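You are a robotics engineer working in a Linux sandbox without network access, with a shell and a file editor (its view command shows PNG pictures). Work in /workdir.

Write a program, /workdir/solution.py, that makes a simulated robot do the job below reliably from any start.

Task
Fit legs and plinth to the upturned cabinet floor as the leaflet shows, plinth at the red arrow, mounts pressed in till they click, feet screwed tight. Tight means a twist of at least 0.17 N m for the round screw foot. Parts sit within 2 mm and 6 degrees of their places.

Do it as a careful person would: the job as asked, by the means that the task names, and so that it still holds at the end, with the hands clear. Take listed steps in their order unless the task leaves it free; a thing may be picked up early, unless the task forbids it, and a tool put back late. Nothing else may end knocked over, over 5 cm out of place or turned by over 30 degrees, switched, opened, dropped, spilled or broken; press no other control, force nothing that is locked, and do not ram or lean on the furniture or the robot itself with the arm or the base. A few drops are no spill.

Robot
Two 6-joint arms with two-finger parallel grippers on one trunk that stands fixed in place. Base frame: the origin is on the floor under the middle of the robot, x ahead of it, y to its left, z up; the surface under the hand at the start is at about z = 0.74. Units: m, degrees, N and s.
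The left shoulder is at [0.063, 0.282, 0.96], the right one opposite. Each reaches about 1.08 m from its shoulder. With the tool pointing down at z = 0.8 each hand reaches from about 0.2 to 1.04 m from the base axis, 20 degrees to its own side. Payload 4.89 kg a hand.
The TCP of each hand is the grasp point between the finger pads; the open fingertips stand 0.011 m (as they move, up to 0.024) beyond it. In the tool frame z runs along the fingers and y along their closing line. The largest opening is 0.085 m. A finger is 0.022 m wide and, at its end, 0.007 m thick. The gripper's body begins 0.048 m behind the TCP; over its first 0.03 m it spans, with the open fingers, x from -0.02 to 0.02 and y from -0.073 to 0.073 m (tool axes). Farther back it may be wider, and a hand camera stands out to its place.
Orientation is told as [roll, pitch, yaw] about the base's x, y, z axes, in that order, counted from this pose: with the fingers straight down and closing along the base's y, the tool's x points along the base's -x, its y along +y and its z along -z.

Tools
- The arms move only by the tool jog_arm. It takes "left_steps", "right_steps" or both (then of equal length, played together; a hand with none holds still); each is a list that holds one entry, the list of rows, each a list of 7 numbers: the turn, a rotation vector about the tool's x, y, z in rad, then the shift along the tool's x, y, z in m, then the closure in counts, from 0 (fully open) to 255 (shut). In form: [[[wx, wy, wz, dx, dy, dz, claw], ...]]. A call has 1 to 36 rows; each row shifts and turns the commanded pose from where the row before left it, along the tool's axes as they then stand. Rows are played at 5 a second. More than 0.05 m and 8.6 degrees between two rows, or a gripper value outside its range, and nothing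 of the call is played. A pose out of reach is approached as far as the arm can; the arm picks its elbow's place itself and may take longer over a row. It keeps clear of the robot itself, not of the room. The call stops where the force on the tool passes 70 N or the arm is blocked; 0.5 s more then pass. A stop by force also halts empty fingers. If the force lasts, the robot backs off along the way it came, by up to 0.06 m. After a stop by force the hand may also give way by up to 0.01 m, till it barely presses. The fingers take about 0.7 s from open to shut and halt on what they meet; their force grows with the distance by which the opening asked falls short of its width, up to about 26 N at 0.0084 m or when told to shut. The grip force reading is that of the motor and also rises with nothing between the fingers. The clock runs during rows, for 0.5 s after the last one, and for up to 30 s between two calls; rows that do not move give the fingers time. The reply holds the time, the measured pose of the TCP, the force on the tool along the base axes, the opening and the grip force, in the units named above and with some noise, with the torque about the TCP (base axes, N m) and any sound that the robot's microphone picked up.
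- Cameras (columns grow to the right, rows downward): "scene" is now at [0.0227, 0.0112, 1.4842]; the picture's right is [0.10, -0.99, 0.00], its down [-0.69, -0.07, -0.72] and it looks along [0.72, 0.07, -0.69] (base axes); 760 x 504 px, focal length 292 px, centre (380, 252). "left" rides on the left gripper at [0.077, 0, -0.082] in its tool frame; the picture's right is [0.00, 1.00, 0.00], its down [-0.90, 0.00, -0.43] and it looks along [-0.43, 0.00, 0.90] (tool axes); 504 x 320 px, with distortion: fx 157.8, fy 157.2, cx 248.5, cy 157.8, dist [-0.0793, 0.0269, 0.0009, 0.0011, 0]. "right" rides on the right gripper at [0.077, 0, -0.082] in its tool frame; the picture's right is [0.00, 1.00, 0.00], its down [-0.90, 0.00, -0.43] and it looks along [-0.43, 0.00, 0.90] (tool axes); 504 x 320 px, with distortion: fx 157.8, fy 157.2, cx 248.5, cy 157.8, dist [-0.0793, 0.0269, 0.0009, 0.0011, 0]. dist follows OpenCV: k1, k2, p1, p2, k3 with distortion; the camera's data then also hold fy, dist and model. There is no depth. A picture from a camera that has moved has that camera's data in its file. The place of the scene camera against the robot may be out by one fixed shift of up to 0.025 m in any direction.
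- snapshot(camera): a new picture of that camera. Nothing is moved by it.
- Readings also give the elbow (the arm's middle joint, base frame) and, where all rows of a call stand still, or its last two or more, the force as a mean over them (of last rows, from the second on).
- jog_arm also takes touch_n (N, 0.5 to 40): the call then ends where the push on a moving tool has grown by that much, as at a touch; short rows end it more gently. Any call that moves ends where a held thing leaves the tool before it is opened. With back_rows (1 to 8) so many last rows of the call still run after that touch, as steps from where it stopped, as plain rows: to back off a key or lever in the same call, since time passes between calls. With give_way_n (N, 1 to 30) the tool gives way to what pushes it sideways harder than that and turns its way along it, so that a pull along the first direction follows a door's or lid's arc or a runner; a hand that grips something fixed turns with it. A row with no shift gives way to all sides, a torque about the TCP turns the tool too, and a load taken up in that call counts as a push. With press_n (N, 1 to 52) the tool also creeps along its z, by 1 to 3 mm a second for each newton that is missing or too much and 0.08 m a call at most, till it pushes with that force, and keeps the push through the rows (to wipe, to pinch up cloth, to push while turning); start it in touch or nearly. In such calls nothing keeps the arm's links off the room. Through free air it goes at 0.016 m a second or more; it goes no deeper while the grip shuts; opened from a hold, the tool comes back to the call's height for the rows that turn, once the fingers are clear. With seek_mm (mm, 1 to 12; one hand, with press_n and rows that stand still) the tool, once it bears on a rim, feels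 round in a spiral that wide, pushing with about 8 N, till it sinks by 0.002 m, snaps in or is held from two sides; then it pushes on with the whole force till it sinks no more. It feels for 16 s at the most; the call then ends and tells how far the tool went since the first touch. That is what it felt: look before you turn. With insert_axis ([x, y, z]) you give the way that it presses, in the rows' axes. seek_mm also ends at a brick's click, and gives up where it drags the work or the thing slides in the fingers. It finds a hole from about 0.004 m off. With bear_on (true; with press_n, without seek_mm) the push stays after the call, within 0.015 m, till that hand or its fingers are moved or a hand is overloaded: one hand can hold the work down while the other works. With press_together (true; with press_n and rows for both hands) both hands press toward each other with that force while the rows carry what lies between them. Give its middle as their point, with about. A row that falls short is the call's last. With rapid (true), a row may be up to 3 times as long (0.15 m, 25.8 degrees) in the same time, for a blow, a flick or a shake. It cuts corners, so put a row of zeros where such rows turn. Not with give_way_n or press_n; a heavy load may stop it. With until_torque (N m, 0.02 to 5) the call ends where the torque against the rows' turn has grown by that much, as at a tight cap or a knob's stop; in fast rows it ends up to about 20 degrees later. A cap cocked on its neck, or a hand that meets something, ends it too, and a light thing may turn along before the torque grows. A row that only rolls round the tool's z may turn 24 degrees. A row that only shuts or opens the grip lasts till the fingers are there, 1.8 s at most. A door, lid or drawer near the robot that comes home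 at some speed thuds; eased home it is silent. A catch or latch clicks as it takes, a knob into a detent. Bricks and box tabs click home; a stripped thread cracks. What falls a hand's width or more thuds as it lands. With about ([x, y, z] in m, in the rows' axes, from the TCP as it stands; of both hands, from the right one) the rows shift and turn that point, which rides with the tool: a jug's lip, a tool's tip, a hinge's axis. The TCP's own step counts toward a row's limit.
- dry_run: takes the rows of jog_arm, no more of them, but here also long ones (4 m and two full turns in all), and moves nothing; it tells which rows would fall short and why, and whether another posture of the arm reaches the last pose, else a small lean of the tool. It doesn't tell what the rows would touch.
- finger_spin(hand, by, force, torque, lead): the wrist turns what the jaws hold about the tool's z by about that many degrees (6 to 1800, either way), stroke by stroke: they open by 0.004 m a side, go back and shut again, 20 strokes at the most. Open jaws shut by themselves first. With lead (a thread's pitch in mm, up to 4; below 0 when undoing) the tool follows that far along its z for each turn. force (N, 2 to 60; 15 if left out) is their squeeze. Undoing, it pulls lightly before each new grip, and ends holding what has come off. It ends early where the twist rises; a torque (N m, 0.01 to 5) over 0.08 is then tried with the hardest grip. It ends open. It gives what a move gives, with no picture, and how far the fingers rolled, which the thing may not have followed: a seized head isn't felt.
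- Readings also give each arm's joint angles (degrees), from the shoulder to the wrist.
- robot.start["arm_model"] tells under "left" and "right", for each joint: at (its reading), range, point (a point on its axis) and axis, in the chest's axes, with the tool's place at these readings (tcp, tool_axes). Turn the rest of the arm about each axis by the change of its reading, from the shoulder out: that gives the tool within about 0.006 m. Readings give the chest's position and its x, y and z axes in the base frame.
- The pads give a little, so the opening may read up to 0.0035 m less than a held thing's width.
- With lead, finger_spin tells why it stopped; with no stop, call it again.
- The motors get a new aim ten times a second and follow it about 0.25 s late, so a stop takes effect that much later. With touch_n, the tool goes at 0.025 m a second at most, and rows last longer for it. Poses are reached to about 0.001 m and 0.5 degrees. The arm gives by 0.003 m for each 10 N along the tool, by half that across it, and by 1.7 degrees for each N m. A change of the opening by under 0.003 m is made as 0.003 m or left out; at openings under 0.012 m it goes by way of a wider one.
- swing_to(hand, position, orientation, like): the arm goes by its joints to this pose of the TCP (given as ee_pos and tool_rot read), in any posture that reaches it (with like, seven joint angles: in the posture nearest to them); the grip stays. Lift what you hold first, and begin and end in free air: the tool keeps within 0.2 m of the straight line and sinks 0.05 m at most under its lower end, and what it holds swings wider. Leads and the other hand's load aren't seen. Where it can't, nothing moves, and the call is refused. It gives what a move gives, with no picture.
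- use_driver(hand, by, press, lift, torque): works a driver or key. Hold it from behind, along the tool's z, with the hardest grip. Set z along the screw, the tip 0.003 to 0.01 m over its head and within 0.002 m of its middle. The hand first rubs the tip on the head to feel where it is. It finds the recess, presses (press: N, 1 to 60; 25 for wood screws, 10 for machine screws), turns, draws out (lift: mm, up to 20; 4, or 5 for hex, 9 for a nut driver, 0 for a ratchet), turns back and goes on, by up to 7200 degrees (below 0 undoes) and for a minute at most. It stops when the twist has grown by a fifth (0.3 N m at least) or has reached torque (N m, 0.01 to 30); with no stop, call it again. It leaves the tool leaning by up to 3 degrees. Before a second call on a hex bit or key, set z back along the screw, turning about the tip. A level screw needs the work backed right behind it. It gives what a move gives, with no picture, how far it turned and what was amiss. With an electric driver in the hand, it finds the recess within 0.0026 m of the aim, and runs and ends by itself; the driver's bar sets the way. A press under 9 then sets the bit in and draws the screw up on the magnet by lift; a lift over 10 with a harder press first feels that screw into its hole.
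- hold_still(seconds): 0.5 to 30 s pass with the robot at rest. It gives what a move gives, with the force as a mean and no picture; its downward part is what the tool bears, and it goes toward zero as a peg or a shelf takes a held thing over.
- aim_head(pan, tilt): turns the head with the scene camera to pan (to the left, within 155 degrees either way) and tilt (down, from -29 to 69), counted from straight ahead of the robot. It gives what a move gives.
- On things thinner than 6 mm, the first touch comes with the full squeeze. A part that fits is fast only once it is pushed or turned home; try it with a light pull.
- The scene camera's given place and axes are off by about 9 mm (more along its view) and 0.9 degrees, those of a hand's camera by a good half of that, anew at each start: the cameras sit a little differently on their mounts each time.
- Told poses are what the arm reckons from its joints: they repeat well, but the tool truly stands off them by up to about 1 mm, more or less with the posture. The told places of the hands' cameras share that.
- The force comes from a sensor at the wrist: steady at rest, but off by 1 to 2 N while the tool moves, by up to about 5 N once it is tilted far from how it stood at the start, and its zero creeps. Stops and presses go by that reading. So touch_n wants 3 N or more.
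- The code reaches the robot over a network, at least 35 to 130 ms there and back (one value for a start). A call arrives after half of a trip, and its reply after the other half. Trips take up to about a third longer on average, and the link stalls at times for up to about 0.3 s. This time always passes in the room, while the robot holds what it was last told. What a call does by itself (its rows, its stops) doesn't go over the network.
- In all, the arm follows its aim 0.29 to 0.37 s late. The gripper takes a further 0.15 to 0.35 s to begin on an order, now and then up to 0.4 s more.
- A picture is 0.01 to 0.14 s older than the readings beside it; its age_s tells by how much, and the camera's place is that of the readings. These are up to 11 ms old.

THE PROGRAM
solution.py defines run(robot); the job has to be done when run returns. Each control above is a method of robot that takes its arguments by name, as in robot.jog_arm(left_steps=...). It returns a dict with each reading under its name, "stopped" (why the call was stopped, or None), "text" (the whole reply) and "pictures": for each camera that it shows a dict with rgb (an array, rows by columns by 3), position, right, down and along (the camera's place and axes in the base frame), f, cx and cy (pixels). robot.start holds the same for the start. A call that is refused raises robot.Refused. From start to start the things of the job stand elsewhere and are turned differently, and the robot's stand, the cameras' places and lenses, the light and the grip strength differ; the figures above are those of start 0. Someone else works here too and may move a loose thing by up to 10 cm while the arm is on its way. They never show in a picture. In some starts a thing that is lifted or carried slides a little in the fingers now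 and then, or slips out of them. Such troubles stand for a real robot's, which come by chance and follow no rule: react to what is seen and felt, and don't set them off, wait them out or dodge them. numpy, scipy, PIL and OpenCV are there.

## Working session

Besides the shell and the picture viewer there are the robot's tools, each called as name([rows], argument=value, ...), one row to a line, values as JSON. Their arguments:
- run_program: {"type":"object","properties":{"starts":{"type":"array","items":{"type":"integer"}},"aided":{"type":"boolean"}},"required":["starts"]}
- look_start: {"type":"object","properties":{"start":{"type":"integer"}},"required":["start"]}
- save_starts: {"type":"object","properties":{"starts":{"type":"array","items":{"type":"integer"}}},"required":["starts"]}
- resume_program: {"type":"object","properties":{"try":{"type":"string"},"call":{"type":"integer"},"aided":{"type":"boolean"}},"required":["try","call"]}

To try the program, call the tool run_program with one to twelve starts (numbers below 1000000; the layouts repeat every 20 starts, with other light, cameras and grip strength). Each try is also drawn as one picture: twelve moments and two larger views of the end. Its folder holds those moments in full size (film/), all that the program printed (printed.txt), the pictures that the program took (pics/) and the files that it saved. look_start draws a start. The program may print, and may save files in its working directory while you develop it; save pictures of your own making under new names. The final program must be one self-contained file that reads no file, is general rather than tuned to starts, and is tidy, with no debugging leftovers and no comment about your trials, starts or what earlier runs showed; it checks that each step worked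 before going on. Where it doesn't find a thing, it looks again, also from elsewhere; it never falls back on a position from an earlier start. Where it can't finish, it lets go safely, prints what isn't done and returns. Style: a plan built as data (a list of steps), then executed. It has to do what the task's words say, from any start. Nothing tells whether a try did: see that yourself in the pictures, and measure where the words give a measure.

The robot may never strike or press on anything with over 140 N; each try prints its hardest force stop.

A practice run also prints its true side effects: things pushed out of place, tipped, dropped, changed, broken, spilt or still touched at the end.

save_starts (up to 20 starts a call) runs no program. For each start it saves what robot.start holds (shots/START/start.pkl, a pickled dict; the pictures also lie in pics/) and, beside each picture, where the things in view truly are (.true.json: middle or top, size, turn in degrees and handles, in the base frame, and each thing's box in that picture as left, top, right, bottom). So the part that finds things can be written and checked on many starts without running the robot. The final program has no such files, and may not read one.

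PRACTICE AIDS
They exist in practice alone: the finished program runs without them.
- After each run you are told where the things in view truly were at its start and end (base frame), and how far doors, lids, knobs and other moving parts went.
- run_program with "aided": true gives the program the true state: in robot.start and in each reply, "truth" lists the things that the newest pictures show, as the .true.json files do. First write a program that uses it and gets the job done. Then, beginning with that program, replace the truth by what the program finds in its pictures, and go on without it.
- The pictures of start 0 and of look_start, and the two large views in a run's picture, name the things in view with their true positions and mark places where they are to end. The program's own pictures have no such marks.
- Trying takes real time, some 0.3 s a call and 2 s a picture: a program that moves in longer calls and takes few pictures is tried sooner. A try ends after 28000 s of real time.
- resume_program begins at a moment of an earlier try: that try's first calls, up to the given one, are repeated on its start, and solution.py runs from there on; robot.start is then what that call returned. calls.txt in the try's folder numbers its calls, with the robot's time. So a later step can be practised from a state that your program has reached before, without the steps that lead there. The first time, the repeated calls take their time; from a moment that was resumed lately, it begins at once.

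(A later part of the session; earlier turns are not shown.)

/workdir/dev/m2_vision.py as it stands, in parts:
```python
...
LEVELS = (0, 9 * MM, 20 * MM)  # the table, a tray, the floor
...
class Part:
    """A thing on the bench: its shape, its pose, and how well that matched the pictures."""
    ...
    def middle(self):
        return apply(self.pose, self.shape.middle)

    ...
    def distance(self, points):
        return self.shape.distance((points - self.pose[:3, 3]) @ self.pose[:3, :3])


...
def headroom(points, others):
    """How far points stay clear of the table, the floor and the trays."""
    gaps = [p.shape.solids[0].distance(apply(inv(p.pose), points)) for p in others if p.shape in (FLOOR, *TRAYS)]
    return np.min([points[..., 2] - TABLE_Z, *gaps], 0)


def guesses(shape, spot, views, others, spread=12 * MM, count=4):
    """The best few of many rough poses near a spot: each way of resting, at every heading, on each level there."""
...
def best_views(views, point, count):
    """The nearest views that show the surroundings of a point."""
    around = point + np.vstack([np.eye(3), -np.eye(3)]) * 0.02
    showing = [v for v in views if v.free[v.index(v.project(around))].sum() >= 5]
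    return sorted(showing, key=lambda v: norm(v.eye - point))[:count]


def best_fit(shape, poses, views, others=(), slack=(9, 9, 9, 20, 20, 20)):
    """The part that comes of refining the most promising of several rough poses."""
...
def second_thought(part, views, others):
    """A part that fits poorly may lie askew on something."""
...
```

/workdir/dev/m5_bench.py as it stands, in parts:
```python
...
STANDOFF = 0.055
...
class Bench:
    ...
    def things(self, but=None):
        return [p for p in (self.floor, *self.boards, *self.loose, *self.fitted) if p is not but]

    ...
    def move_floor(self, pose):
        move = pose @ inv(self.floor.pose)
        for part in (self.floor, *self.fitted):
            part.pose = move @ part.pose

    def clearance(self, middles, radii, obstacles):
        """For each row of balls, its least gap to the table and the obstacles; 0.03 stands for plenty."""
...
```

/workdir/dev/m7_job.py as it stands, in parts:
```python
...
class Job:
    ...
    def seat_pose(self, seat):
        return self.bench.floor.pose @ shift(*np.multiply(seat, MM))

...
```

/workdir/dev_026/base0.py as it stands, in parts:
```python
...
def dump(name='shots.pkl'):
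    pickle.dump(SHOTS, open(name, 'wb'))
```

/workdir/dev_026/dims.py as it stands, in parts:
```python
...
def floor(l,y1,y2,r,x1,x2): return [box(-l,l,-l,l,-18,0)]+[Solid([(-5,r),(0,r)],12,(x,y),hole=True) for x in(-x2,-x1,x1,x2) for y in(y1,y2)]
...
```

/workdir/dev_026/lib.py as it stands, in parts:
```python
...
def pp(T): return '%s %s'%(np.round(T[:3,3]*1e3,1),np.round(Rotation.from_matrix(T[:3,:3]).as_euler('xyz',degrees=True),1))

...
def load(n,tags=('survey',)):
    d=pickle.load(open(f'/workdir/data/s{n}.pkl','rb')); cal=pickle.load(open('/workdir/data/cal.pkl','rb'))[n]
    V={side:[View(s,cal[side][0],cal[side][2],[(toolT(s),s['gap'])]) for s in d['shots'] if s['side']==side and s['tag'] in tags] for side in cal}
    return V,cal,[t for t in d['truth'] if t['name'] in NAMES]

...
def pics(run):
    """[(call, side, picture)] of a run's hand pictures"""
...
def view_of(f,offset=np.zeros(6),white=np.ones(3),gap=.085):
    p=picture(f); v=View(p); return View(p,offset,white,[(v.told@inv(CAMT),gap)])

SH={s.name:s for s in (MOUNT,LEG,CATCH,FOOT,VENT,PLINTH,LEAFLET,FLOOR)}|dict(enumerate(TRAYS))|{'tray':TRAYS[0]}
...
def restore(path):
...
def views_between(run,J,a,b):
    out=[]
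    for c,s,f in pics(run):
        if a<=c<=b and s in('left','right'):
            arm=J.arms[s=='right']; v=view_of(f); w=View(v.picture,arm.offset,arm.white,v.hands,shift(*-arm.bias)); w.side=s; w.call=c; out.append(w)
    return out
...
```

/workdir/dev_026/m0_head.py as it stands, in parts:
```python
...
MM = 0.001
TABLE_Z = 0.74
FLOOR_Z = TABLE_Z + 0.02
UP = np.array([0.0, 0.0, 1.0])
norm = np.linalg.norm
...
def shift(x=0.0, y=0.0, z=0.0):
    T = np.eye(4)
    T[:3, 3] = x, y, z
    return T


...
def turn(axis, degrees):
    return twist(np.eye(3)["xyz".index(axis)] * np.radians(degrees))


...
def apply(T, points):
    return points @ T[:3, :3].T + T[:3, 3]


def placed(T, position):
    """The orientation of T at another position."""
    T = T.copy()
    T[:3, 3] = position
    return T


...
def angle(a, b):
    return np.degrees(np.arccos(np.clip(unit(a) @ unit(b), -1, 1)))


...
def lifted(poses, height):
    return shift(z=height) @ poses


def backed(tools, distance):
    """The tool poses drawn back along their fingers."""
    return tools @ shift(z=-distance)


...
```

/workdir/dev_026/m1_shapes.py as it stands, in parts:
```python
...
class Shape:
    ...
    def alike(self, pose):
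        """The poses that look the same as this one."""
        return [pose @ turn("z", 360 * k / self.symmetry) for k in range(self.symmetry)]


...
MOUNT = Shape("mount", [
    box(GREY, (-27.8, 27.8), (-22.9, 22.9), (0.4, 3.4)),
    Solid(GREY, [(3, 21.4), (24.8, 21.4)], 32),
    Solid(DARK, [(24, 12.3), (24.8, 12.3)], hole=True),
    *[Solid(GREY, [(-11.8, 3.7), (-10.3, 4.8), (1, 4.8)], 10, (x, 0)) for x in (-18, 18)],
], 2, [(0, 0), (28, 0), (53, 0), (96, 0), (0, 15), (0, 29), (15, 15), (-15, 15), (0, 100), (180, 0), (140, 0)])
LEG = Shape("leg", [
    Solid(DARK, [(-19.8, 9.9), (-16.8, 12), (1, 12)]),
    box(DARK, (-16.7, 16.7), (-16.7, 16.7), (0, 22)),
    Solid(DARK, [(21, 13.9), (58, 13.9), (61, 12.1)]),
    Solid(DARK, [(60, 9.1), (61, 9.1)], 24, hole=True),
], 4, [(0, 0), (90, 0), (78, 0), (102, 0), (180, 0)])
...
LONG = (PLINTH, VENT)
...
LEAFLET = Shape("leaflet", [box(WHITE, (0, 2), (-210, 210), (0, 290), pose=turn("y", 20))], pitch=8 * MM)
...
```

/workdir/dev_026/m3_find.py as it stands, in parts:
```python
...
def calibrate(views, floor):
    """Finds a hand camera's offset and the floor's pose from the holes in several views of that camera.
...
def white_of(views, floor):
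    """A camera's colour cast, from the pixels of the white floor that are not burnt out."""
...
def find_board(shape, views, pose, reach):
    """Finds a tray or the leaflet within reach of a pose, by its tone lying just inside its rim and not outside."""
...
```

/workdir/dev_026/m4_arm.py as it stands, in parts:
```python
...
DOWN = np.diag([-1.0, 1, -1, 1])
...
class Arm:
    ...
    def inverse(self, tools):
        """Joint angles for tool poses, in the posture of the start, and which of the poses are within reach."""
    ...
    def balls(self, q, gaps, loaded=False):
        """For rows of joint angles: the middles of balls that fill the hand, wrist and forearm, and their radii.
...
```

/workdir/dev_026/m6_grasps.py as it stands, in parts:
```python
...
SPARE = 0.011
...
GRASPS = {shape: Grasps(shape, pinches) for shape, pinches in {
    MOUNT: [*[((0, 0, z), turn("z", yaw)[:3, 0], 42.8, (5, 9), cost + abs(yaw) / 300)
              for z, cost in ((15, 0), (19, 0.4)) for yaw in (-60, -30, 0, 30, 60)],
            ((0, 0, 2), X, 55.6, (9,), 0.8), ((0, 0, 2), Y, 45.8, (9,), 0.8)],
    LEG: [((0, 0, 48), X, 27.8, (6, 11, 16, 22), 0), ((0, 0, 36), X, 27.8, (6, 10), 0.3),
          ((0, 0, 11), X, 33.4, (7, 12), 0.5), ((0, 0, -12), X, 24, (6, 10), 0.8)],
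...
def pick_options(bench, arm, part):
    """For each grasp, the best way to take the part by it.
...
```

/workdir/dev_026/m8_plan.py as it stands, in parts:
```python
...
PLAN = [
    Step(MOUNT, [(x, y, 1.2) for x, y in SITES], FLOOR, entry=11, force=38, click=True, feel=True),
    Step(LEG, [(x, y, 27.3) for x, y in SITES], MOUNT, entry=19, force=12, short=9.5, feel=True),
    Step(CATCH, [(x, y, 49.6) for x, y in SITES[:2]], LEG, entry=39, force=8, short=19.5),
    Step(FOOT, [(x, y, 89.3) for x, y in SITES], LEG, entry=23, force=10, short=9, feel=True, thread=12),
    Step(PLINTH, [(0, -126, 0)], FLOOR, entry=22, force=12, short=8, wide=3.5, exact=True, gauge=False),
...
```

```bash
cd /workdir; cat > /tmp/a.py <<'E'
from lib import *
run='026_start323'
J=restore('024_start203/state_0069'); b=J.bench
P=[(c,s,f) for c,s,f in pics(run) if s!='scene']
for arm in J.arms:
    shots=[view_of(f) for c,s,f in P if s==arm.side][:5]
    arm.offset,floor,n=calibrate(shots,b.floor.pose)
    if arm.side=='left': b.move_floor(placed(floor,np.r_[floor[:2,3],FLOOR_Z]))
    arm.bias=(floor-b.floor.pose)[:3,3]; arm.white=white_of(shots,floor); print(n,pp(floor))
pt=np.array([1.031,-0.044,0.763])
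V=best_views(views_between(run,J,900,1700),pt,30)[::5]
b.loose=[p for p in b.loose if p.shape is not MOUNT]
b.fitted=[Part(MOUNT,J.seat_pose(s)) for s in PLAN[0].seats if norm(J.seat_pose(s)[:2,3]-(0.97,-0.127))>.03]
print('leaflet',pp(b.boards[0].pose)); b.boards[0]=find_board(LEAFLET,views_between(run,J,0,75),shift(b.floor.pose[0,3]+.22,b.floor.pose[1,3],TABLE_Z),.12); print(pp(b.boards[0].pose))
m=best_fit(MOUNT,guesses(MOUNT,pt,V,b.things()),V,b.things()); m=second_thought(m,V,b.things()); print(m.score,pp(m.pose),m.middle*1e3)
b.loose.append(m)
pickle.dump((m.pose,b.floor.pose,b.boards[0].pose),open('/tmp/m323.pkl','wb'))
G=GRASPS[MOUNT]; tools=(np.array(MOUNT.alike(m.pose))[:,None]@G.tools).reshape(-1,4,4); gaps=np.tile(G.widths+SPARE,2)
for arm in J.arms:
    print(arm.side,pick_options(b,arm,m).costs.min())
    lean=np.degrees(np.arccos(-tools[:,2,2])); q,ok=arm.inverse(tools)
    ok2=ok&arm.inverse(lifted(tools,.04))[1]&arm.inverse(backed(tools,STANDOFF))[1]
    print(' reach',ok.sum(),ok2.sum(),(ok2&(lean<66)).sum())
    for k in np.flatnonzero(ok2&(lean<70)):
        B=arm.balls(q[k:k+1],gaps[k]); r={p.shape.name+str(i):b.clearance(*B,[p])[0]*1e3 for i,p in enumerate(b.things(m))}
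        if min(r.values())>-14: print('  ',k,'lean %.0f w %.0f'%(lean[k],gaps[k]*1e3),pp(tools[k]@DOWN),'table %.1f'%(b.clearance(*B,[])[0]*1e3),{n:round(float(x),1) for n,x in r.items() if x<min(3,b.clearance(*B,[])[0]*1e3-.01)})
print([(i,pp(p.pose)) for i,p in enumerate(b.things(m)) if p.shape is LEG])
E
dev/py /tmp/a.py | head -50
```

```text
36 [875.6 -29.  760. ] [  0.    0.  -89.4]
34 [876.1 -30.  760.3] [  0.    0.  -89.4]
leaflet [1077.6    5.8  743.3] [-0.   0.3 -2.7]
[1076.5    6.2  743.3] [-0.1  0.3 -2.8]
0.43170757387336645 [1024.3  -42.4  762.8] [92.8  2.1 82.8] [1030.8  -43.2  762.5]
left inf
 reach 0 0 0
right inf
 reach 4 4 4
   247 lean 42 w 67 [1019.   -41.4  770.9] [ -2.8 -42.2  -5.3] table 10.4 {'floor0': -3.3}
   565 lean 42 w 67 [1019.   -41.4  770.9] [  2.8  42.2 174.7] table 10.5 {'floor0': -3.2}
[(6, '[ 902.  -272.8  769.7] [ 1.8  1.1 63.1]'), (7, '[872.6 192.  770.1] [-0.3  0.3  4.8]'), (8, '[1049.1  418.6  756.7] [89.9 -0.6 92.1]'), (13, '[ 866.3 -216.1  769.4] [ 0.3  0.2 -1. ]')]
```

```bash
cd /workdir; cat dev/t_drop.py; ls runs/02[345]_*/state_* | awk -F/ '{print $2}' | uniq -c | tr '\n' ' '
```

```text
from lib import *
CASES=[('018_start124',454,486,'leg',(782.5,43.1)),('018_start124',535,571,'leg',(773.9,-96.8)),('018_start128',264,297,'mount',(711.6,-137.8)),
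('018_start128',504,535,'leg',(944.9,162.8)),('019_start130',313,347,'leg',(846.1,-120.6)),('019_start136',435,467,'leg',(764.4,-181.9)),
('019_start136',580,611,'catch',(746.7,-30.1)),('019_start136',701,733,'catch',(786.9,138.1)),('019_start137',580,612,'mount',(771.6,-130.2)),
('019_start137',1022,1059,'mount',(835.6,-149.5)),('019_start137',1128,1159,'mount',(692,-40))]
for run,a,b,name,xy in CASES[int(sys.argv[1])::int(sys.argv[2])]:
    J=restore('%s/state_%04d'%(run,b)); xy=np.array(xy)*MM; B=J.bench
    B.loose=[p for p in B.loose if not (p.shape.name==name and norm(p.middle[:2]-xy)<.04)]
    V=views_between(run,J,a,b)
    for tag,vs in (('all',V),('floor',V[:5]),('search',V[5:])):
        t=time.time(); known=B.things(); c=likely_parts([SH[name]],vs,xy+(.03,.04),(.2,.2),known,True)
        c.sort(key=lambda p:-p.score); t1=time.time()-t
        hit=[p for p in c if norm(p.middle[:2]-xy)<.03]; rest=[p for p in c if p not in hit]
        q=None
        print(run,name,tag,len(vs),'hit',hit and '%.2f %s'%(hit[0].score,pp(hit[0].pose)),'pol',q and '%.2f'%q.score,'false',rest and '%.2f %s'%(rest[0].score,rest[0].middle*1e3),'%.1fs %.1fs'%(t1,time.time()-t-t1),flush=True)
     22 023_start142      22 023_start146      23 023_start147      24 023_start148      17 023_start149      24 023_start152      20 023_start157      19 023_start159      17 024_start200      16 024_start201      19 024_start202      41 024_start203      17 024_start204      17 024_start205      16 024_start206      16 024_start207      23 024_start208      22 024_start219      17 025_start229      17 025_start230      17 025_start231      16 025_start233      18 025_start234      16 025_start236 
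```

```bash
cd /workdir; cat > dev/t_mc.py <<'E'
from lib import *
rng=np.random.default_rng(int(sys.argv[1])); S=sorted(glob.glob('/workdir/runs/02[45]_*/state_*.pkl')); out=[]; t0=time.time()
def scene(path):
    J=restore(path.split('runs/')[1][:-4]); b=J.bench
    step=next((s for s in PLAN if sum(p.shape is s.shape for p in b.fitted)<len(s.seats)),None)
    return J,b,step
while time.time()-t0<float(sys.argv[2]):
    path=S[rng.integers(len(S))]; J,b,step=scene(path)
    if step is None or step.shape in LONG and rng.random()<.5: continue
    sh=step.shape; mine=[p for p in b.loose if p.shape is sh]
    if not mine: continue
    b.loose.remove(mine[0]); things=b.things(); f=b.floor.pose[:3,3]
    def room(T): 
        pts=apply(T,np.vstack([sh.points,sh.skin])); return min(p.distance(pts).min() for p in things if norm(p.middle-pts[0])<p.shape.radius+2*sh.radius+.01)
    for _ in range(30):
        R=turn('z',rng.uniform(0,360))@sh.rests[rng.integers(len(sh.rests))]
        xy=f[:2]+rng.uniform(-1,1,2)*(.19,.3); T=placed(R,np.r_[xy-apply(R,sh.middle)[:2],0]); low=apply(T,sh.corners)[:,2].min()
        pose=None
        for z in LEVELS:
            P=lifted(T,TABLE_Z+z-low+.8*MM)
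            under=headroom(apply(P,sh.middle)[None]*(1,1,0)+(0,0,TABLE_Z+z+2*MM),things)[0]
            if room(P)>0 and under<3*MM: pose=P; break
        if pose is not None and apply(pose,sh.middle)[0]<b.boards[0].pose[0,3]: break
    else: continue
    if rng.random()<.5 and z==0:
        d=turn('z',rng.uniform(0,360))[:3,0]*2*MM
        for _ in range(25):
            if room(shift(*d)@pose)<=0: break
            pose=shift(*d)@pose
    m=Part(sh,lifted(pose,-.8*MM),.5); b.loose.append(m)
    c=[]
    for a in sorted(J.arms,key=lambda a:-a.sign*m.middle[1]):
        c.append(pick_options(b,a,m).costs.min())
        if np.isfinite(c[-1]): break
    out.append((path,sh.name,m.pose,min(c)))
pickle.dump(out,open(f'/tmp/mc{sys.argv[1]}.pkl','wb'))
E
(dev/py dev/t_mc.py 0 400 & dev/py dev/t_mc.py 1 400; wait); cat > /tmp/b.py <<'E'
from lib import *
R=pickle.load(open('/tmp/mc0.pkl','rb'))+pickle.load(open('/tmp/mc1.pkl','rb'))
for n in ('mount','leg','catch','foot','plinth','vent'):
    c=np.array([r[3] for r in R if r[1]==n]); print(n,len(c),'inf',np.isinf(c).sum(),'>4',(c>4).sum())
k=0
for path,n,pose,c in R:
    if np.isinf(c) and k<45:
        k+=1; b=restore(path.split('runs/')[1][:-4]).bench; m=Part(SH[n],pose); pts=apply(pose,SH[n].points)
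        print(n,(m.middle*1e3).astype(int),'tilt %.0f'%angle(pose[:3,2],UP),[(p.shape.name,int(p.distance(pts).min()*1e3)) for p in b.things() if p.distance(pts).min()<.02])
E
dev/py /tmp/b.py
```

```text
python3.13: can't open file '/workdir/dev/dev/t_mc.py': [Errno 2] No such file or directory
python3.13: can't open file '/workdir/dev/dev/t_mc.py': [Errno 2] No such file or directory
Traceback (most recent call last):
  File "/tmp/b.py", line 2, in <module>
    R=pickle.load(open('/tmp/mc0.pkl','rb'))+pickle.load(open('/tmp/mc1.pkl','rb'))
                  ~~~~^^^^^^^^^^^^^^^^^^^^^
FileNotFoundError: [Errno 2] No such file or directory: '/tmp/mc0.pkl'
```

```bash
cd /workdir; (dev/py t_mc.py 0 400 & dev/py t_mc.py 1 400; wait); dev/py /tmp/b.py
```

```text
Traceback (most recent call last):
  File "/workdir/dev/t_mc.py", line 28, in <module>
    if room(shift(*d)@pose)<=0: break
       ~~~~^^^^^^^^^^^^^^^^
  File "/workdir/dev/t_mc.py", line 14, in room
    pts=apply(T,np.vstack([sh.points,sh.skin])); return min(p.distance(pts).min() for p in things if norm(p.middle-pts[0])<p.shape.radius+2*sh.radius+.01)
                                                        ~~~^^^^^^^^^^^^^^^^^^^^^^^^^^^^^^^^^^^^^^^^^^^^^^^^^^^^^^^^^^^^^^^^^^^^^^^^^^^^^^^^^^^^^^^^^^^^^^^
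ValueError: min() iterable argument is empty
Traceback (most recent call last):
  File "/workdir/dev/t_mc.py", line 28, in <module>
    if room(shift(*d)@pose)<=0: break
       ~~~~^^^^^^^^^^^^^^^^
  File "/workdir/dev/t_mc.py", line 14, in room
    pts=apply(T,np.vstack([sh.points,sh.skin])); return min(p.distance(pts).min() for p in things if norm(p.middle-pts[0])<p.shape.radius+2*sh.radius+.01)
                                                        ~~~^^^^^^^^^^^^^^^^^^^^^^^^^^^^^^^^^^^^^^^^^^^^^^^^^^^^^^^^^^^^^^^^^^^^^^^^^^^^^^^^^^^^^^^^^^^^^^^
ValueError: min() iterable argument is empty
Traceback (most recent call last):
  File "/tmp/b.py", line 2, in <module>
    R=pickle.load(open('/tmp/mc0.pkl','rb'))+pickle.load(open('/tmp/mc1.pkl','rb'))
                  ~~~~^^^^^^^^^^^^^^^^^^^^^
FileNotFoundError: [Errno 2] No such file or directory: '/tmp/mc0.pkl'
```

```bash
cd /workdir; sed -i 's/return min(p.distance(pts).min() for p in things if norm(p.middle-pts\[0\])<p.shape.radius+2\*sh.radius+.01)/return min([1]+[p.distance(pts).min() for p in things if norm(p.middle-pts[0])<p.shape.radius+2*sh.radius+.01])/' dev/t_mc.py; (dev/py t_mc.py 0 300 & dev/py t_mc.py 1 300; wait) 2>&1 | tail -3; dev/py /tmp/b.py 2>&1 | tail -52
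```

```text
mount 972 inf 7 >4 13
leg 968 inf 7 >4 33
catch 461 inf 12 >4 25
foot 1226 inf 21 >4 50
plinth 108 inf 2 >4 5
vent 117 inf 0 >4 3
leg [1037 -275  760] tilt 78 [('tray', 15)]
mount [1033 -215  763] tilt 96 [('tray', 11)]
mount [ 981 -151  766] tilt 100 [('floor', 14), ('leaflet', 8), ('tray', 0)]
catch [ 923 -210  759] tilt 90 [('floor', 13), ('leaflet', 0), ('tray', 0)]
foot [952 -20 768] tilt 100 [('floor', 0), ('mount', 0), ('leg', 15)]
catch [1042  129  769] tilt 90 [('floor', 1)]
mount [1015 -188  767] tilt 140 [('floor', 0), ('tray', 7), ('plinth', 15), ('mount', 16)]
catch [997 344 754] tilt 14 [('leaflet', 1), ('tray', 5)]
foot [1037  -57  768] tilt 100 [('floor', 3), ('leaflet', 17)]
foot [1006 -111  788] tilt 100 [('floor', 0), ('mount', 0), ('leg', 0)]
mount [ 778 -297  772] tilt 96 [('tray', 0), ('plinth', 0), ('leg', 17)]
leg [1050   -1  760] tilt 78 [('floor', 13), ('leaflet', 8)]
foot [1043 -153  758] tilt 28 [('floor', 0), ('leaflet', 13)]
foot [1016 -172  788] tilt 100 [('floor', 0), ('mount', 9), ('leg', 10)]
catch [1061 -240  754] tilt 14 [('leaflet', 7)]
foot [1045 -120  762] tilt 75 [('floor', 2), ('leaflet', 12)]
leg [1030 -250  761] tilt 102 [('tray', 6)]
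mount [1032   36  763] tilt 96 [('floor', 0)]
plinth [1013   93  808] tilt 0 [('floor', 0), ('leaflet', 7), ('mount', 12), ('mount', 10), ('foot', 15)]
catch [1049  -72  769] tilt 90 [('leaflet', 14)]
foot [1048 -166  758] tilt 28 [('floor', 14), ('leaflet', 0)]
foot [1040  -82  768] tilt 100 [('floor', 7), ('leaflet', 9)]
catch [1007  234  768] tilt 90 [('tray', 0), ('vent', 1)]
mount [1002 -297  770] tilt 53 [('tray', 0), ('plinth', 3)]
foot [1026 -146  757] tilt 0 [('floor', 1), ('mount', 10)]
leg [1052   81  760] tilt 78 [('floor', 12), ('leaflet', 13)]
catch [ 773 -219  768] tilt 90 [('tray', 0), ('plinth', 10)]
catch [1055  116  753] tilt 18 [('floor', 12), ('leaflet', 0)]
leg [1013 -210  765] tilt 90 [('tray', 0), ('plinth', 10)]
catch [ 873 -213  768] tilt 90 [('floor', 16), ('tray', 0), ('plinth', 11)]
foot [1030   13  757] tilt 0 [('floor', 0), ('mount', 12)]
foot [1044  -98  757] tilt 180 [('floor', 1), ('leaflet', 2)]
catch [1020   85  767] tilt 0 [('floor', 0), ('mount', 3), ('leg', 13)]
foot [1050  -13  768] tilt 100 [('floor', 0), ('leaflet', 10)]
foot [1041   49  756] tilt 53 [('floor', 1), ('leaflet', 8)]
foot [1055   57  758] tilt 28 [('floor', 17), ('leaflet', 0)]
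foot [1013 -229  757] tilt 0 [('tray', 0), ('plinth', 15)]
leg [ 755 -156  765] tilt 90 [('tray', 0), ('plinth', 4)]
foot [1037 -127  758] tilt 28 [('floor', 0), ('leaflet', 13)]
mount [ 774 -296  772] tilt 96 [('tray', 0), ('plinth', 3), ('leg', 13)]
leg [ 999 -238  769] tilt 78 [('tray', 0), ('plinth', 4)]
foot [1032   56  758] tilt 28 [('floor', 0), ('mount', 18)]
catch [ 944 -101  759] tilt 90 [('leaflet', 10)]
foot [1050   56  757] tilt 0 [('floor', 5), ('leaflet', 12)]
catch [1020    0  767] tilt 0 [('floor', 0)]
```

```bash
cd /workdir; md5sum solution.py dev_026/solution_final_026.py; wc solution.py; ls; ls dev dev_026
```

```text
83dc202b4a299982fd878d5159299fe9  solution.py
83dc202b4a299982fd878d5159299fe9  dev_026/solution_final_026.py
  2101  14066 110351 solution.py
all.txt
data
dev
dev_014
dev_018
dev_019
dev_023
dev_024
dev_025
dev_026
pics
runs
shots
solution.py
start0
dev:
__pycache__
base0.py
brief.sh
build.py
cal0.py
col0.py
ctx.sh
debug.py
delta1.pkl
dims.py
exp.py
floor0.py
lib.py
log.txt
look.py
m0_head.py
m1_shapes.py
m2_vision.py
m3_find.py
m4_arm.py
m5_bench.py
m6_grasps.py
m7_job.py
m8_plan.py
mont.py
py
sub.py
survey_solution.py
t1.py
t2.py
t_blob.py
t_cal.py
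t_det.py
t_drop.py
t_grip0.py
t_mc.py
t_ortho.py
t_plan.py
t_sift.py
t_stock.py
t_stock2.py
t_stock3.py
t_tray.py
x_drop.py
x_seek.py
x_slide.py
x_small.py

dev_026:
__pycache__
base0.py
brief.sh
build.py
cal0.py
col0.py
ctx.sh
debug.py
delta1.pkl
dims.py
exp.py
floor0.py
lib.py
log.txt
look.py
m0_head.py
m1_shapes.py
m2_vision.py
m3_find.py
m4_arm.py
m5_bench.py
m6_grasps.py
m7_job.py
m8_plan.py
mont.py
py
solution_final_026.py
sub.py
survey_solution.py
t1.py
t2.py
t_blob.py
t_cal.py
t_det.py
t_drop.py
t_grip0.py
t_ortho.py
t_plan.py
t_sift.py
t_stock.py
t_stock2.py
t_stock3.py
t_tray.py
x_drop.py
x_seek.py
x_slide.py
x_small.py
```

```bash
cd /workdir; cat dev/m6_grasps.py
```

```text
# ------------------------------------------------------------------ grasps

SPARE = 0.011
PITCHES = [*range(-180, 180, 15), -22, -7, 7, 22]
MAKESHIFTS = [((0,), 0), ((5, -5), 0), ((10, -10), 0), ((16, -16), 0), ((0, 23, -23), 4), ((32, -32), 3), ((42, -42), 3)]
X, Y, Z = np.eye(3)


class Grasps:
    """The ways to hold a shape: tool poses in its frame, with the width held and a cost for a poor hold.

    A pinch gives the middle between the pads, their closing line, the width, how far the fingertips may reach
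    past the middle (all in mm) and a cost; the hand may come from any side about the closing line.
    """

    def __init__(self, shape, pinches):
        rows = []
        for middle, closing, width, depths, cost in pinches:
            along = Y if abs(closing[2]) > 0.5 else -Z
            frame = np.eye(4)
            frame[:3] = np.column_stack([np.cross(closing, along), closing, along, np.multiply(middle, MM)])
            for pitch, depth in itertools.product(PITCHES, depths):
                tool = frame @ turn("y", pitch) @ shift(z=depth * MM - fingertip(width * MM))
                shut, wide = hand_balls(width * MM + 2 * MM), hand_balls(width * MM + SPARE)
                balls = np.vstack([shut, wide, wide - (0, 0, 0.015, 0), wide - (0, 0, 0.03, 0)])
                if (shape.distance(apply(tool, balls[:, :3])) - balls[:, 3]).min() > 0.9 * MM:
                    rows.append((tool, width * MM, cost + 0.06 * (max(depths) - depth)))
        self.tools, self.widths, self.costs = map(np.array, zip(*rows))


GRASPS = {shape: Grasps(shape, pinches) for shape, pinches in {
    MOUNT: [*[((0, 0, z), turn("z", yaw)[:3, 0], 42.8, (5, 9), cost + abs(yaw) / 300)
              for z, cost in ((15, 0), (19, 0.4)) for yaw in (-60, -30, 0, 30, 60)],
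            ((0, 0, 2), X, 55.6, (9,), 0.8), ((0, 0, 2), Y, 45.8, (9,), 0.8)],
    LEG: [((0, 0, 48), X, 27.8, (6, 11, 16, 22), 0), ((0, 0, 36), X, 27.8, (6, 10), 0.3),
          ((0, 0, 11), X, 33.4, (7, 12), 0.5), ((0, 0, -12), X, 24, (6, 10), 0.8)],
    CATCH: [*[((0, 0, 8), s * X, 38.6, (1, 5), 0) for s in (1, -1)],
            *[((0, -10, 8), s * Y, 58.7, (1, 5), 0.6) for s in (1, -1)]],
    FOOT: [((0, 0, 6), X, 50.8, (3, 7, 12), 0), ((0, 0, -15), X, 17.2, (6, 10), 0.5)],
    PLINTH: [*[((x, 0, 42), s * Y, 16, (8, 14), abs(x) / 12) for x in (-18, 0, 18) for s in (1, -1)],
             *[((x, 0, 27), s * Z, 54, (4, 6), 0.5) for x in (-30, 30) for s in (1, -1)]],
    VENT: [*[((x, 0, 30), Y, 21.8, (6, 11, 16), abs(x) / 50) for x in (-30, 0, 30)],
           *[((x, 0, 19), s * Z, 50, (4, 8), 0.5) for x in (-42, -20, 0, 20, 42) for s in (1, -1)]],
}.items()}

Options = collections.namedtuple("Options", "costs tools gaps")


def best_of(costs, tools, gaps):
    """For each grasp (last axis of costs), the cheapest of its variants."""
    best = costs.argmin(0), np.arange(costs.shape[1])
    return Options(costs[best], tools[best], np.broadcast_to(gaps, costs.shape)[best])


def pick_options(bench, arm, part):
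    """For each grasp, the best way to take the part by it.

    The hand leans sideways or grips less deep only where it has to, and it shuns the poses that it has missed with.
    """
    grasps, found = GRASPS[part.shape], []
    level = np.array(part.shape.alike(part.pose)[::2 if part.shape is FOOT else 1])[:, None] @ grasps.tools
    for leans, back in MAKESHIFTS:
        for lean in leans:
            tools = level @ shift(z=0.015) @ turn("x", lean) @ shift(z=-0.015 - back * MM)
            gaps = np.broadcast_to(np.minimum(grasps.widths + SPARE + min(abs(lean), 20) * 0.6 * MM, OPEN), tools.shape[:2])
            costs = bench.effort(arm, tools.reshape(-1, 4, 4), gaps.ravel(), 0.04, part).reshape(gaps.shape)
            for miss in bench.misses:
                costs += 1.5 * (norm((tools - miss)[..., :3, 3], axis=-1) < 0.02) * (tools[..., 1] @ miss[:, 1]) ** 8
            found.append((costs + abs(lean) / 5 + 0.6 * back + np.abs(tools[..., 0, 0] + 1) * 0.03, tools, gaps))
        if min(f[0].min() for f in found) < 2.5:
            break
    return best_of(*map(np.concatenate, zip(*found)))


def strokes(arm, tools, costs):
    """For tool poses in steps of 10 degrees round a foot (first axis): how far the hand can screw on from each."""
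    q = arm.inverse(tools.reshape(-1, 4, 4))[0].reshape(*costs.shape, 6)
    free = np.isfinite(costs) & np.roll(np.isfinite(costs), 1, 0) & (np.abs(q - np.roll(q, 1, 0)).max(-1) < 0.5)
    return 10 * np.array([np.roll(free[::-1], k + 1, 0).argmin(0) for k in range(len(free))])


def place_options(bench, arm, part, seat, rise, grasps, widths):
    """For each grasp, the best way to bring a part down on its seat by it; a foot wants room for long strokes."""
    tools = np.array(part.shape.alike(seat))[:, None] @ grasps
    gaps = np.broadcast_to(np.minimum(widths + SPARE, OPEN), tools.shape[:2])
    costs = bench.effort(arm, tools.reshape(-1, 4, 4), gaps.ravel(), rise, part).reshape(gaps.shape)
    if part.shape is FOOT:
        lengths = strokes(arm, tools, costs)
        costs = np.where(lengths >= 40, costs + 150 / (lengths + 1), np.inf)
    return best_of(costs + np.abs(tools[..., 0, 0] + 1) * 0.03, tools, gaps)


def hands_room(first, second):
    """The gap between two hands, each given as (tool pose, width held), as either opens and draws back."""
    def hand(tool, width, moving):
        wide = hand_balls(round(min(width + SPARE, OPEN), 3))
        balls = np.vstack([wide - (0, 0, back, 0) for back in (0, 0.015, 0.035)]) if moving else hand_balls(round(width, 3))
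        return Balls(apply(tool, balls[:, :3]), balls[:, 3])

    pairs = ((hand(*first, True), hand(*second, False)), (hand(*second, True), hand(*first, False)))
    return min((still.distance(moving.middles) - moving.radii).min() for moving, still in pairs)


def meeting(bench, shape, giver, given, taker, taken):
    """A pose in which one hand can take a part from the other, or None; the holds are (tool pose, width)."""
    a, b = given[0][:3, 2], taken[0][:3, 2]
    across = unit(a - b)
    down = unit(np.cross(np.cross(across, a + b + 0.01 * given[0][:3, 0]), across))
    level = np.eye(4)
    level[:3, :3] = np.cross(across, down) * giver.sign, -across * giver.sign, -down
    turns = [turn("z", yaw) @ turn("x", roll) @ turn("y", spin) @ level
             for yaw, roll, spin in itertools.product((-25, 0, 25), (-20, 0, 20), range(-180, 180, 20))]
    x, y = bench.floor.pose[:2, 3]
    spots = [shift(x + dx, y / 2, SAFE_Z + dz) for dx, dz in itertools.product((-0.07, 0), (0.03, 0.07, 0.12))]
    poses = (np.array(spots)[:, None] @ turns).reshape(-1, 4, 4)
    costs = 12 * poses[:, 2, 3]
    for arm, (tool, _) in ((giver, given), (taker, taken)):
        costs += (poses @ tool)[:, 2, 2] + sum(np.where(arm.inverse(backed(poses @ tool, back))[1], 0, np.inf)
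                                               for back in (-0.01, STANDOFF + 0.01))
    for k in np.argsort(costs)[:min(np.isfinite(costs).sum(), 25)]:
        bodies = [arm.balls(arm.inverse(np.array([backed(poses[k] @ tool, back) for back in (0, STANDOFF)]))[0], width)
                  for arm, (tool, width) in ((giver, given), (taker, taken))]
        wrists = [Balls(middles[0, -11:], radii[-11:]) for middles, radii in bodies]
        checks = (*bodies[0], wrists[1:]), (*bodies[1], wrists[:1]), (apply(poses[k], shape.corners)[None], 0, wrists)
        if all(bench.clearance(middles, radii, bench.things() + near).min() > 0.02 for middles, radii, near in checks):
            return poses[k]
    return None


def passing(bench, shape, giver, holds, hold_costs, taker, take_costs):
    """The cheapest way to pass a part on: (which of the giver's holds, the taker's grasp, the part's pose) or None."""
    grasps = GRASPS[shape]
    costs = np.add.outer(hold_costs, take_costs + grasps.costs)
    for k in np.argsort(costs, axis=None)[:min(np.isfinite(costs).sum(), 2500)]:
        i, j = np.unravel_index(k, costs.shape)
        taken = grasps.tools[j], grasps.widths[j]
        if angle(holds[i][0][:3, 2], taken[0][:3, 2]) > 55 and hands_room(holds[i], taken) > 3.5 * MM:
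            pose = meeting(bench, shape, giver, holds[i], taker, taken)
            if pose is not None:
                return i, j, pose
    return None


def lookouts(bench, holder, watcher):
    """Yields the poses of half a turn in which the holder shows its part, with a pose from which the watcher sees it.

    The two hands lean toward each other, so that the part stands against the white floor.
    """
    depth, distance = apply(holder.grip, holder.part.shape.middle)[2], 0.14 + holder.part.shape.radius
    sight = turn("y", -np.degrees(np.arctan2(SIGHT[0], SIGHT[2]))) @ shift(*-CAMERA)
    sites = itertools.product((0.14, 0.17, 0.2, 0.24, 0.28, 0.33), (0, 0.05, 0.1, 0.15), (50, 60, 40), (0, 20, -20), (0, 180))
    for height, near, lean, yaw, side in sorted(sites, key=lambda s: s[0] + s[1] / 2 + (abs(s[2] - 50) + abs(s[3]) / 2) / 600):
        site = (shift(*bench.floor.pose[:3, 3]) @ shift(-near, 0, height) @ turn("z", yaw + 90 * holder.sign)
                @ shift(-min(height / np.tan(np.radians(lean)), 0.13)) @ turn("y", lean) @ DOWN)
        shows = np.array([site @ turn("z", side + roll) @ shift(z=-depth) for roll in range(-90, 91, 15)])
        q, reached = holder.inverse(shows)
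        if not reached.all() or np.abs(np.diff(q, axis=0)).max() > 0.5:
            continue
        middles, radii = holder.balls(q, holder.gap, True)
        if (middles[..., 2] - radii).min() < SAFE_Z + 5 * MM or bench.clearance(middles, radii, bench.things()).min() < 0.02:
            continue
        swept = Balls(middles.reshape(-1, 3), np.tile(radii, len(q)))
        posts = np.array([site @ shift(distance) @ turn("y", -90) @ turn("z", spin) @ sight for spin in range(0, 360, 45)])
        q, reached = watcher.inverse(posts)
        room = bench.clearance(*watcher.balls(q, watcher.gap), [*bench.things(), swept])
        if (fine := reached & (room > 0.025)).any():
            yield list(shows), posts[fine][posts[fine, 0, 0].argmin()]
```

```bash
cd /workdir; ls runs | grep '^026'; d=$(ls -d runs/026*319*); ls $d $d/film; cat $d/printed.txt; ls $d/pics | tail -12; tail -15 $d/calls.txt | cut -c1-200
```

```text
026_start312
026_start313
026_start314
026_start315
026_start316
026_start317
026_start318
026_start319
026_start320
026_start321
026_start322
026_start323
runs/026_start319:
calls.txt
film
film.png
pics
printed.txt
solution.py

runs/026_start319/film:
00_0s.png
01_68s.png
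02_144s.png
03_296s.png
04_571s.png
05_786s.png
06_1074s.png
07_1324s.png
08_1812s.png
09_2476s.png
10_2752s.png
11_3097s.png
mount fitted
mount fitted
setback: the mount is caught in something
mount fitted
mount fitted
leg fitted
leg fitted
leg fitted
leg fitted
catch fitted
catch fitted
foot fitted
foot fitted
foot fitted
setback: the foot does not come tight
setback: the foot does not come tight
foot fitted
plinth fitted
setback: the vent does not go in
vent fitted
913_right.json
913_right.png
918_left.json
918_left.png
976_left.json
976_left.png
979_left.json
979_left.png
983_left.json
983_left.png
999_left.json
999_left.png
1790 3076.8 s snapshot
1791 3079.3 s jog_arm
1792 3080.4 s hold_still
1793 3080.4 s snapshot
1794 3082.4 s jog_arm
1795 3083.4 s hold_still
1796 3083.5 s snapshot
1797 3086.4 s jog_arm
1798 3087.5 s hold_still
1799 3087.6 s snapshot
1800 3090.5 s jog_arm
1801 3091.5 s hold_still
1802 3091.6 s snapshot
1803 3096.2 s jog_arm
1804 3097.3 s hold_still
```

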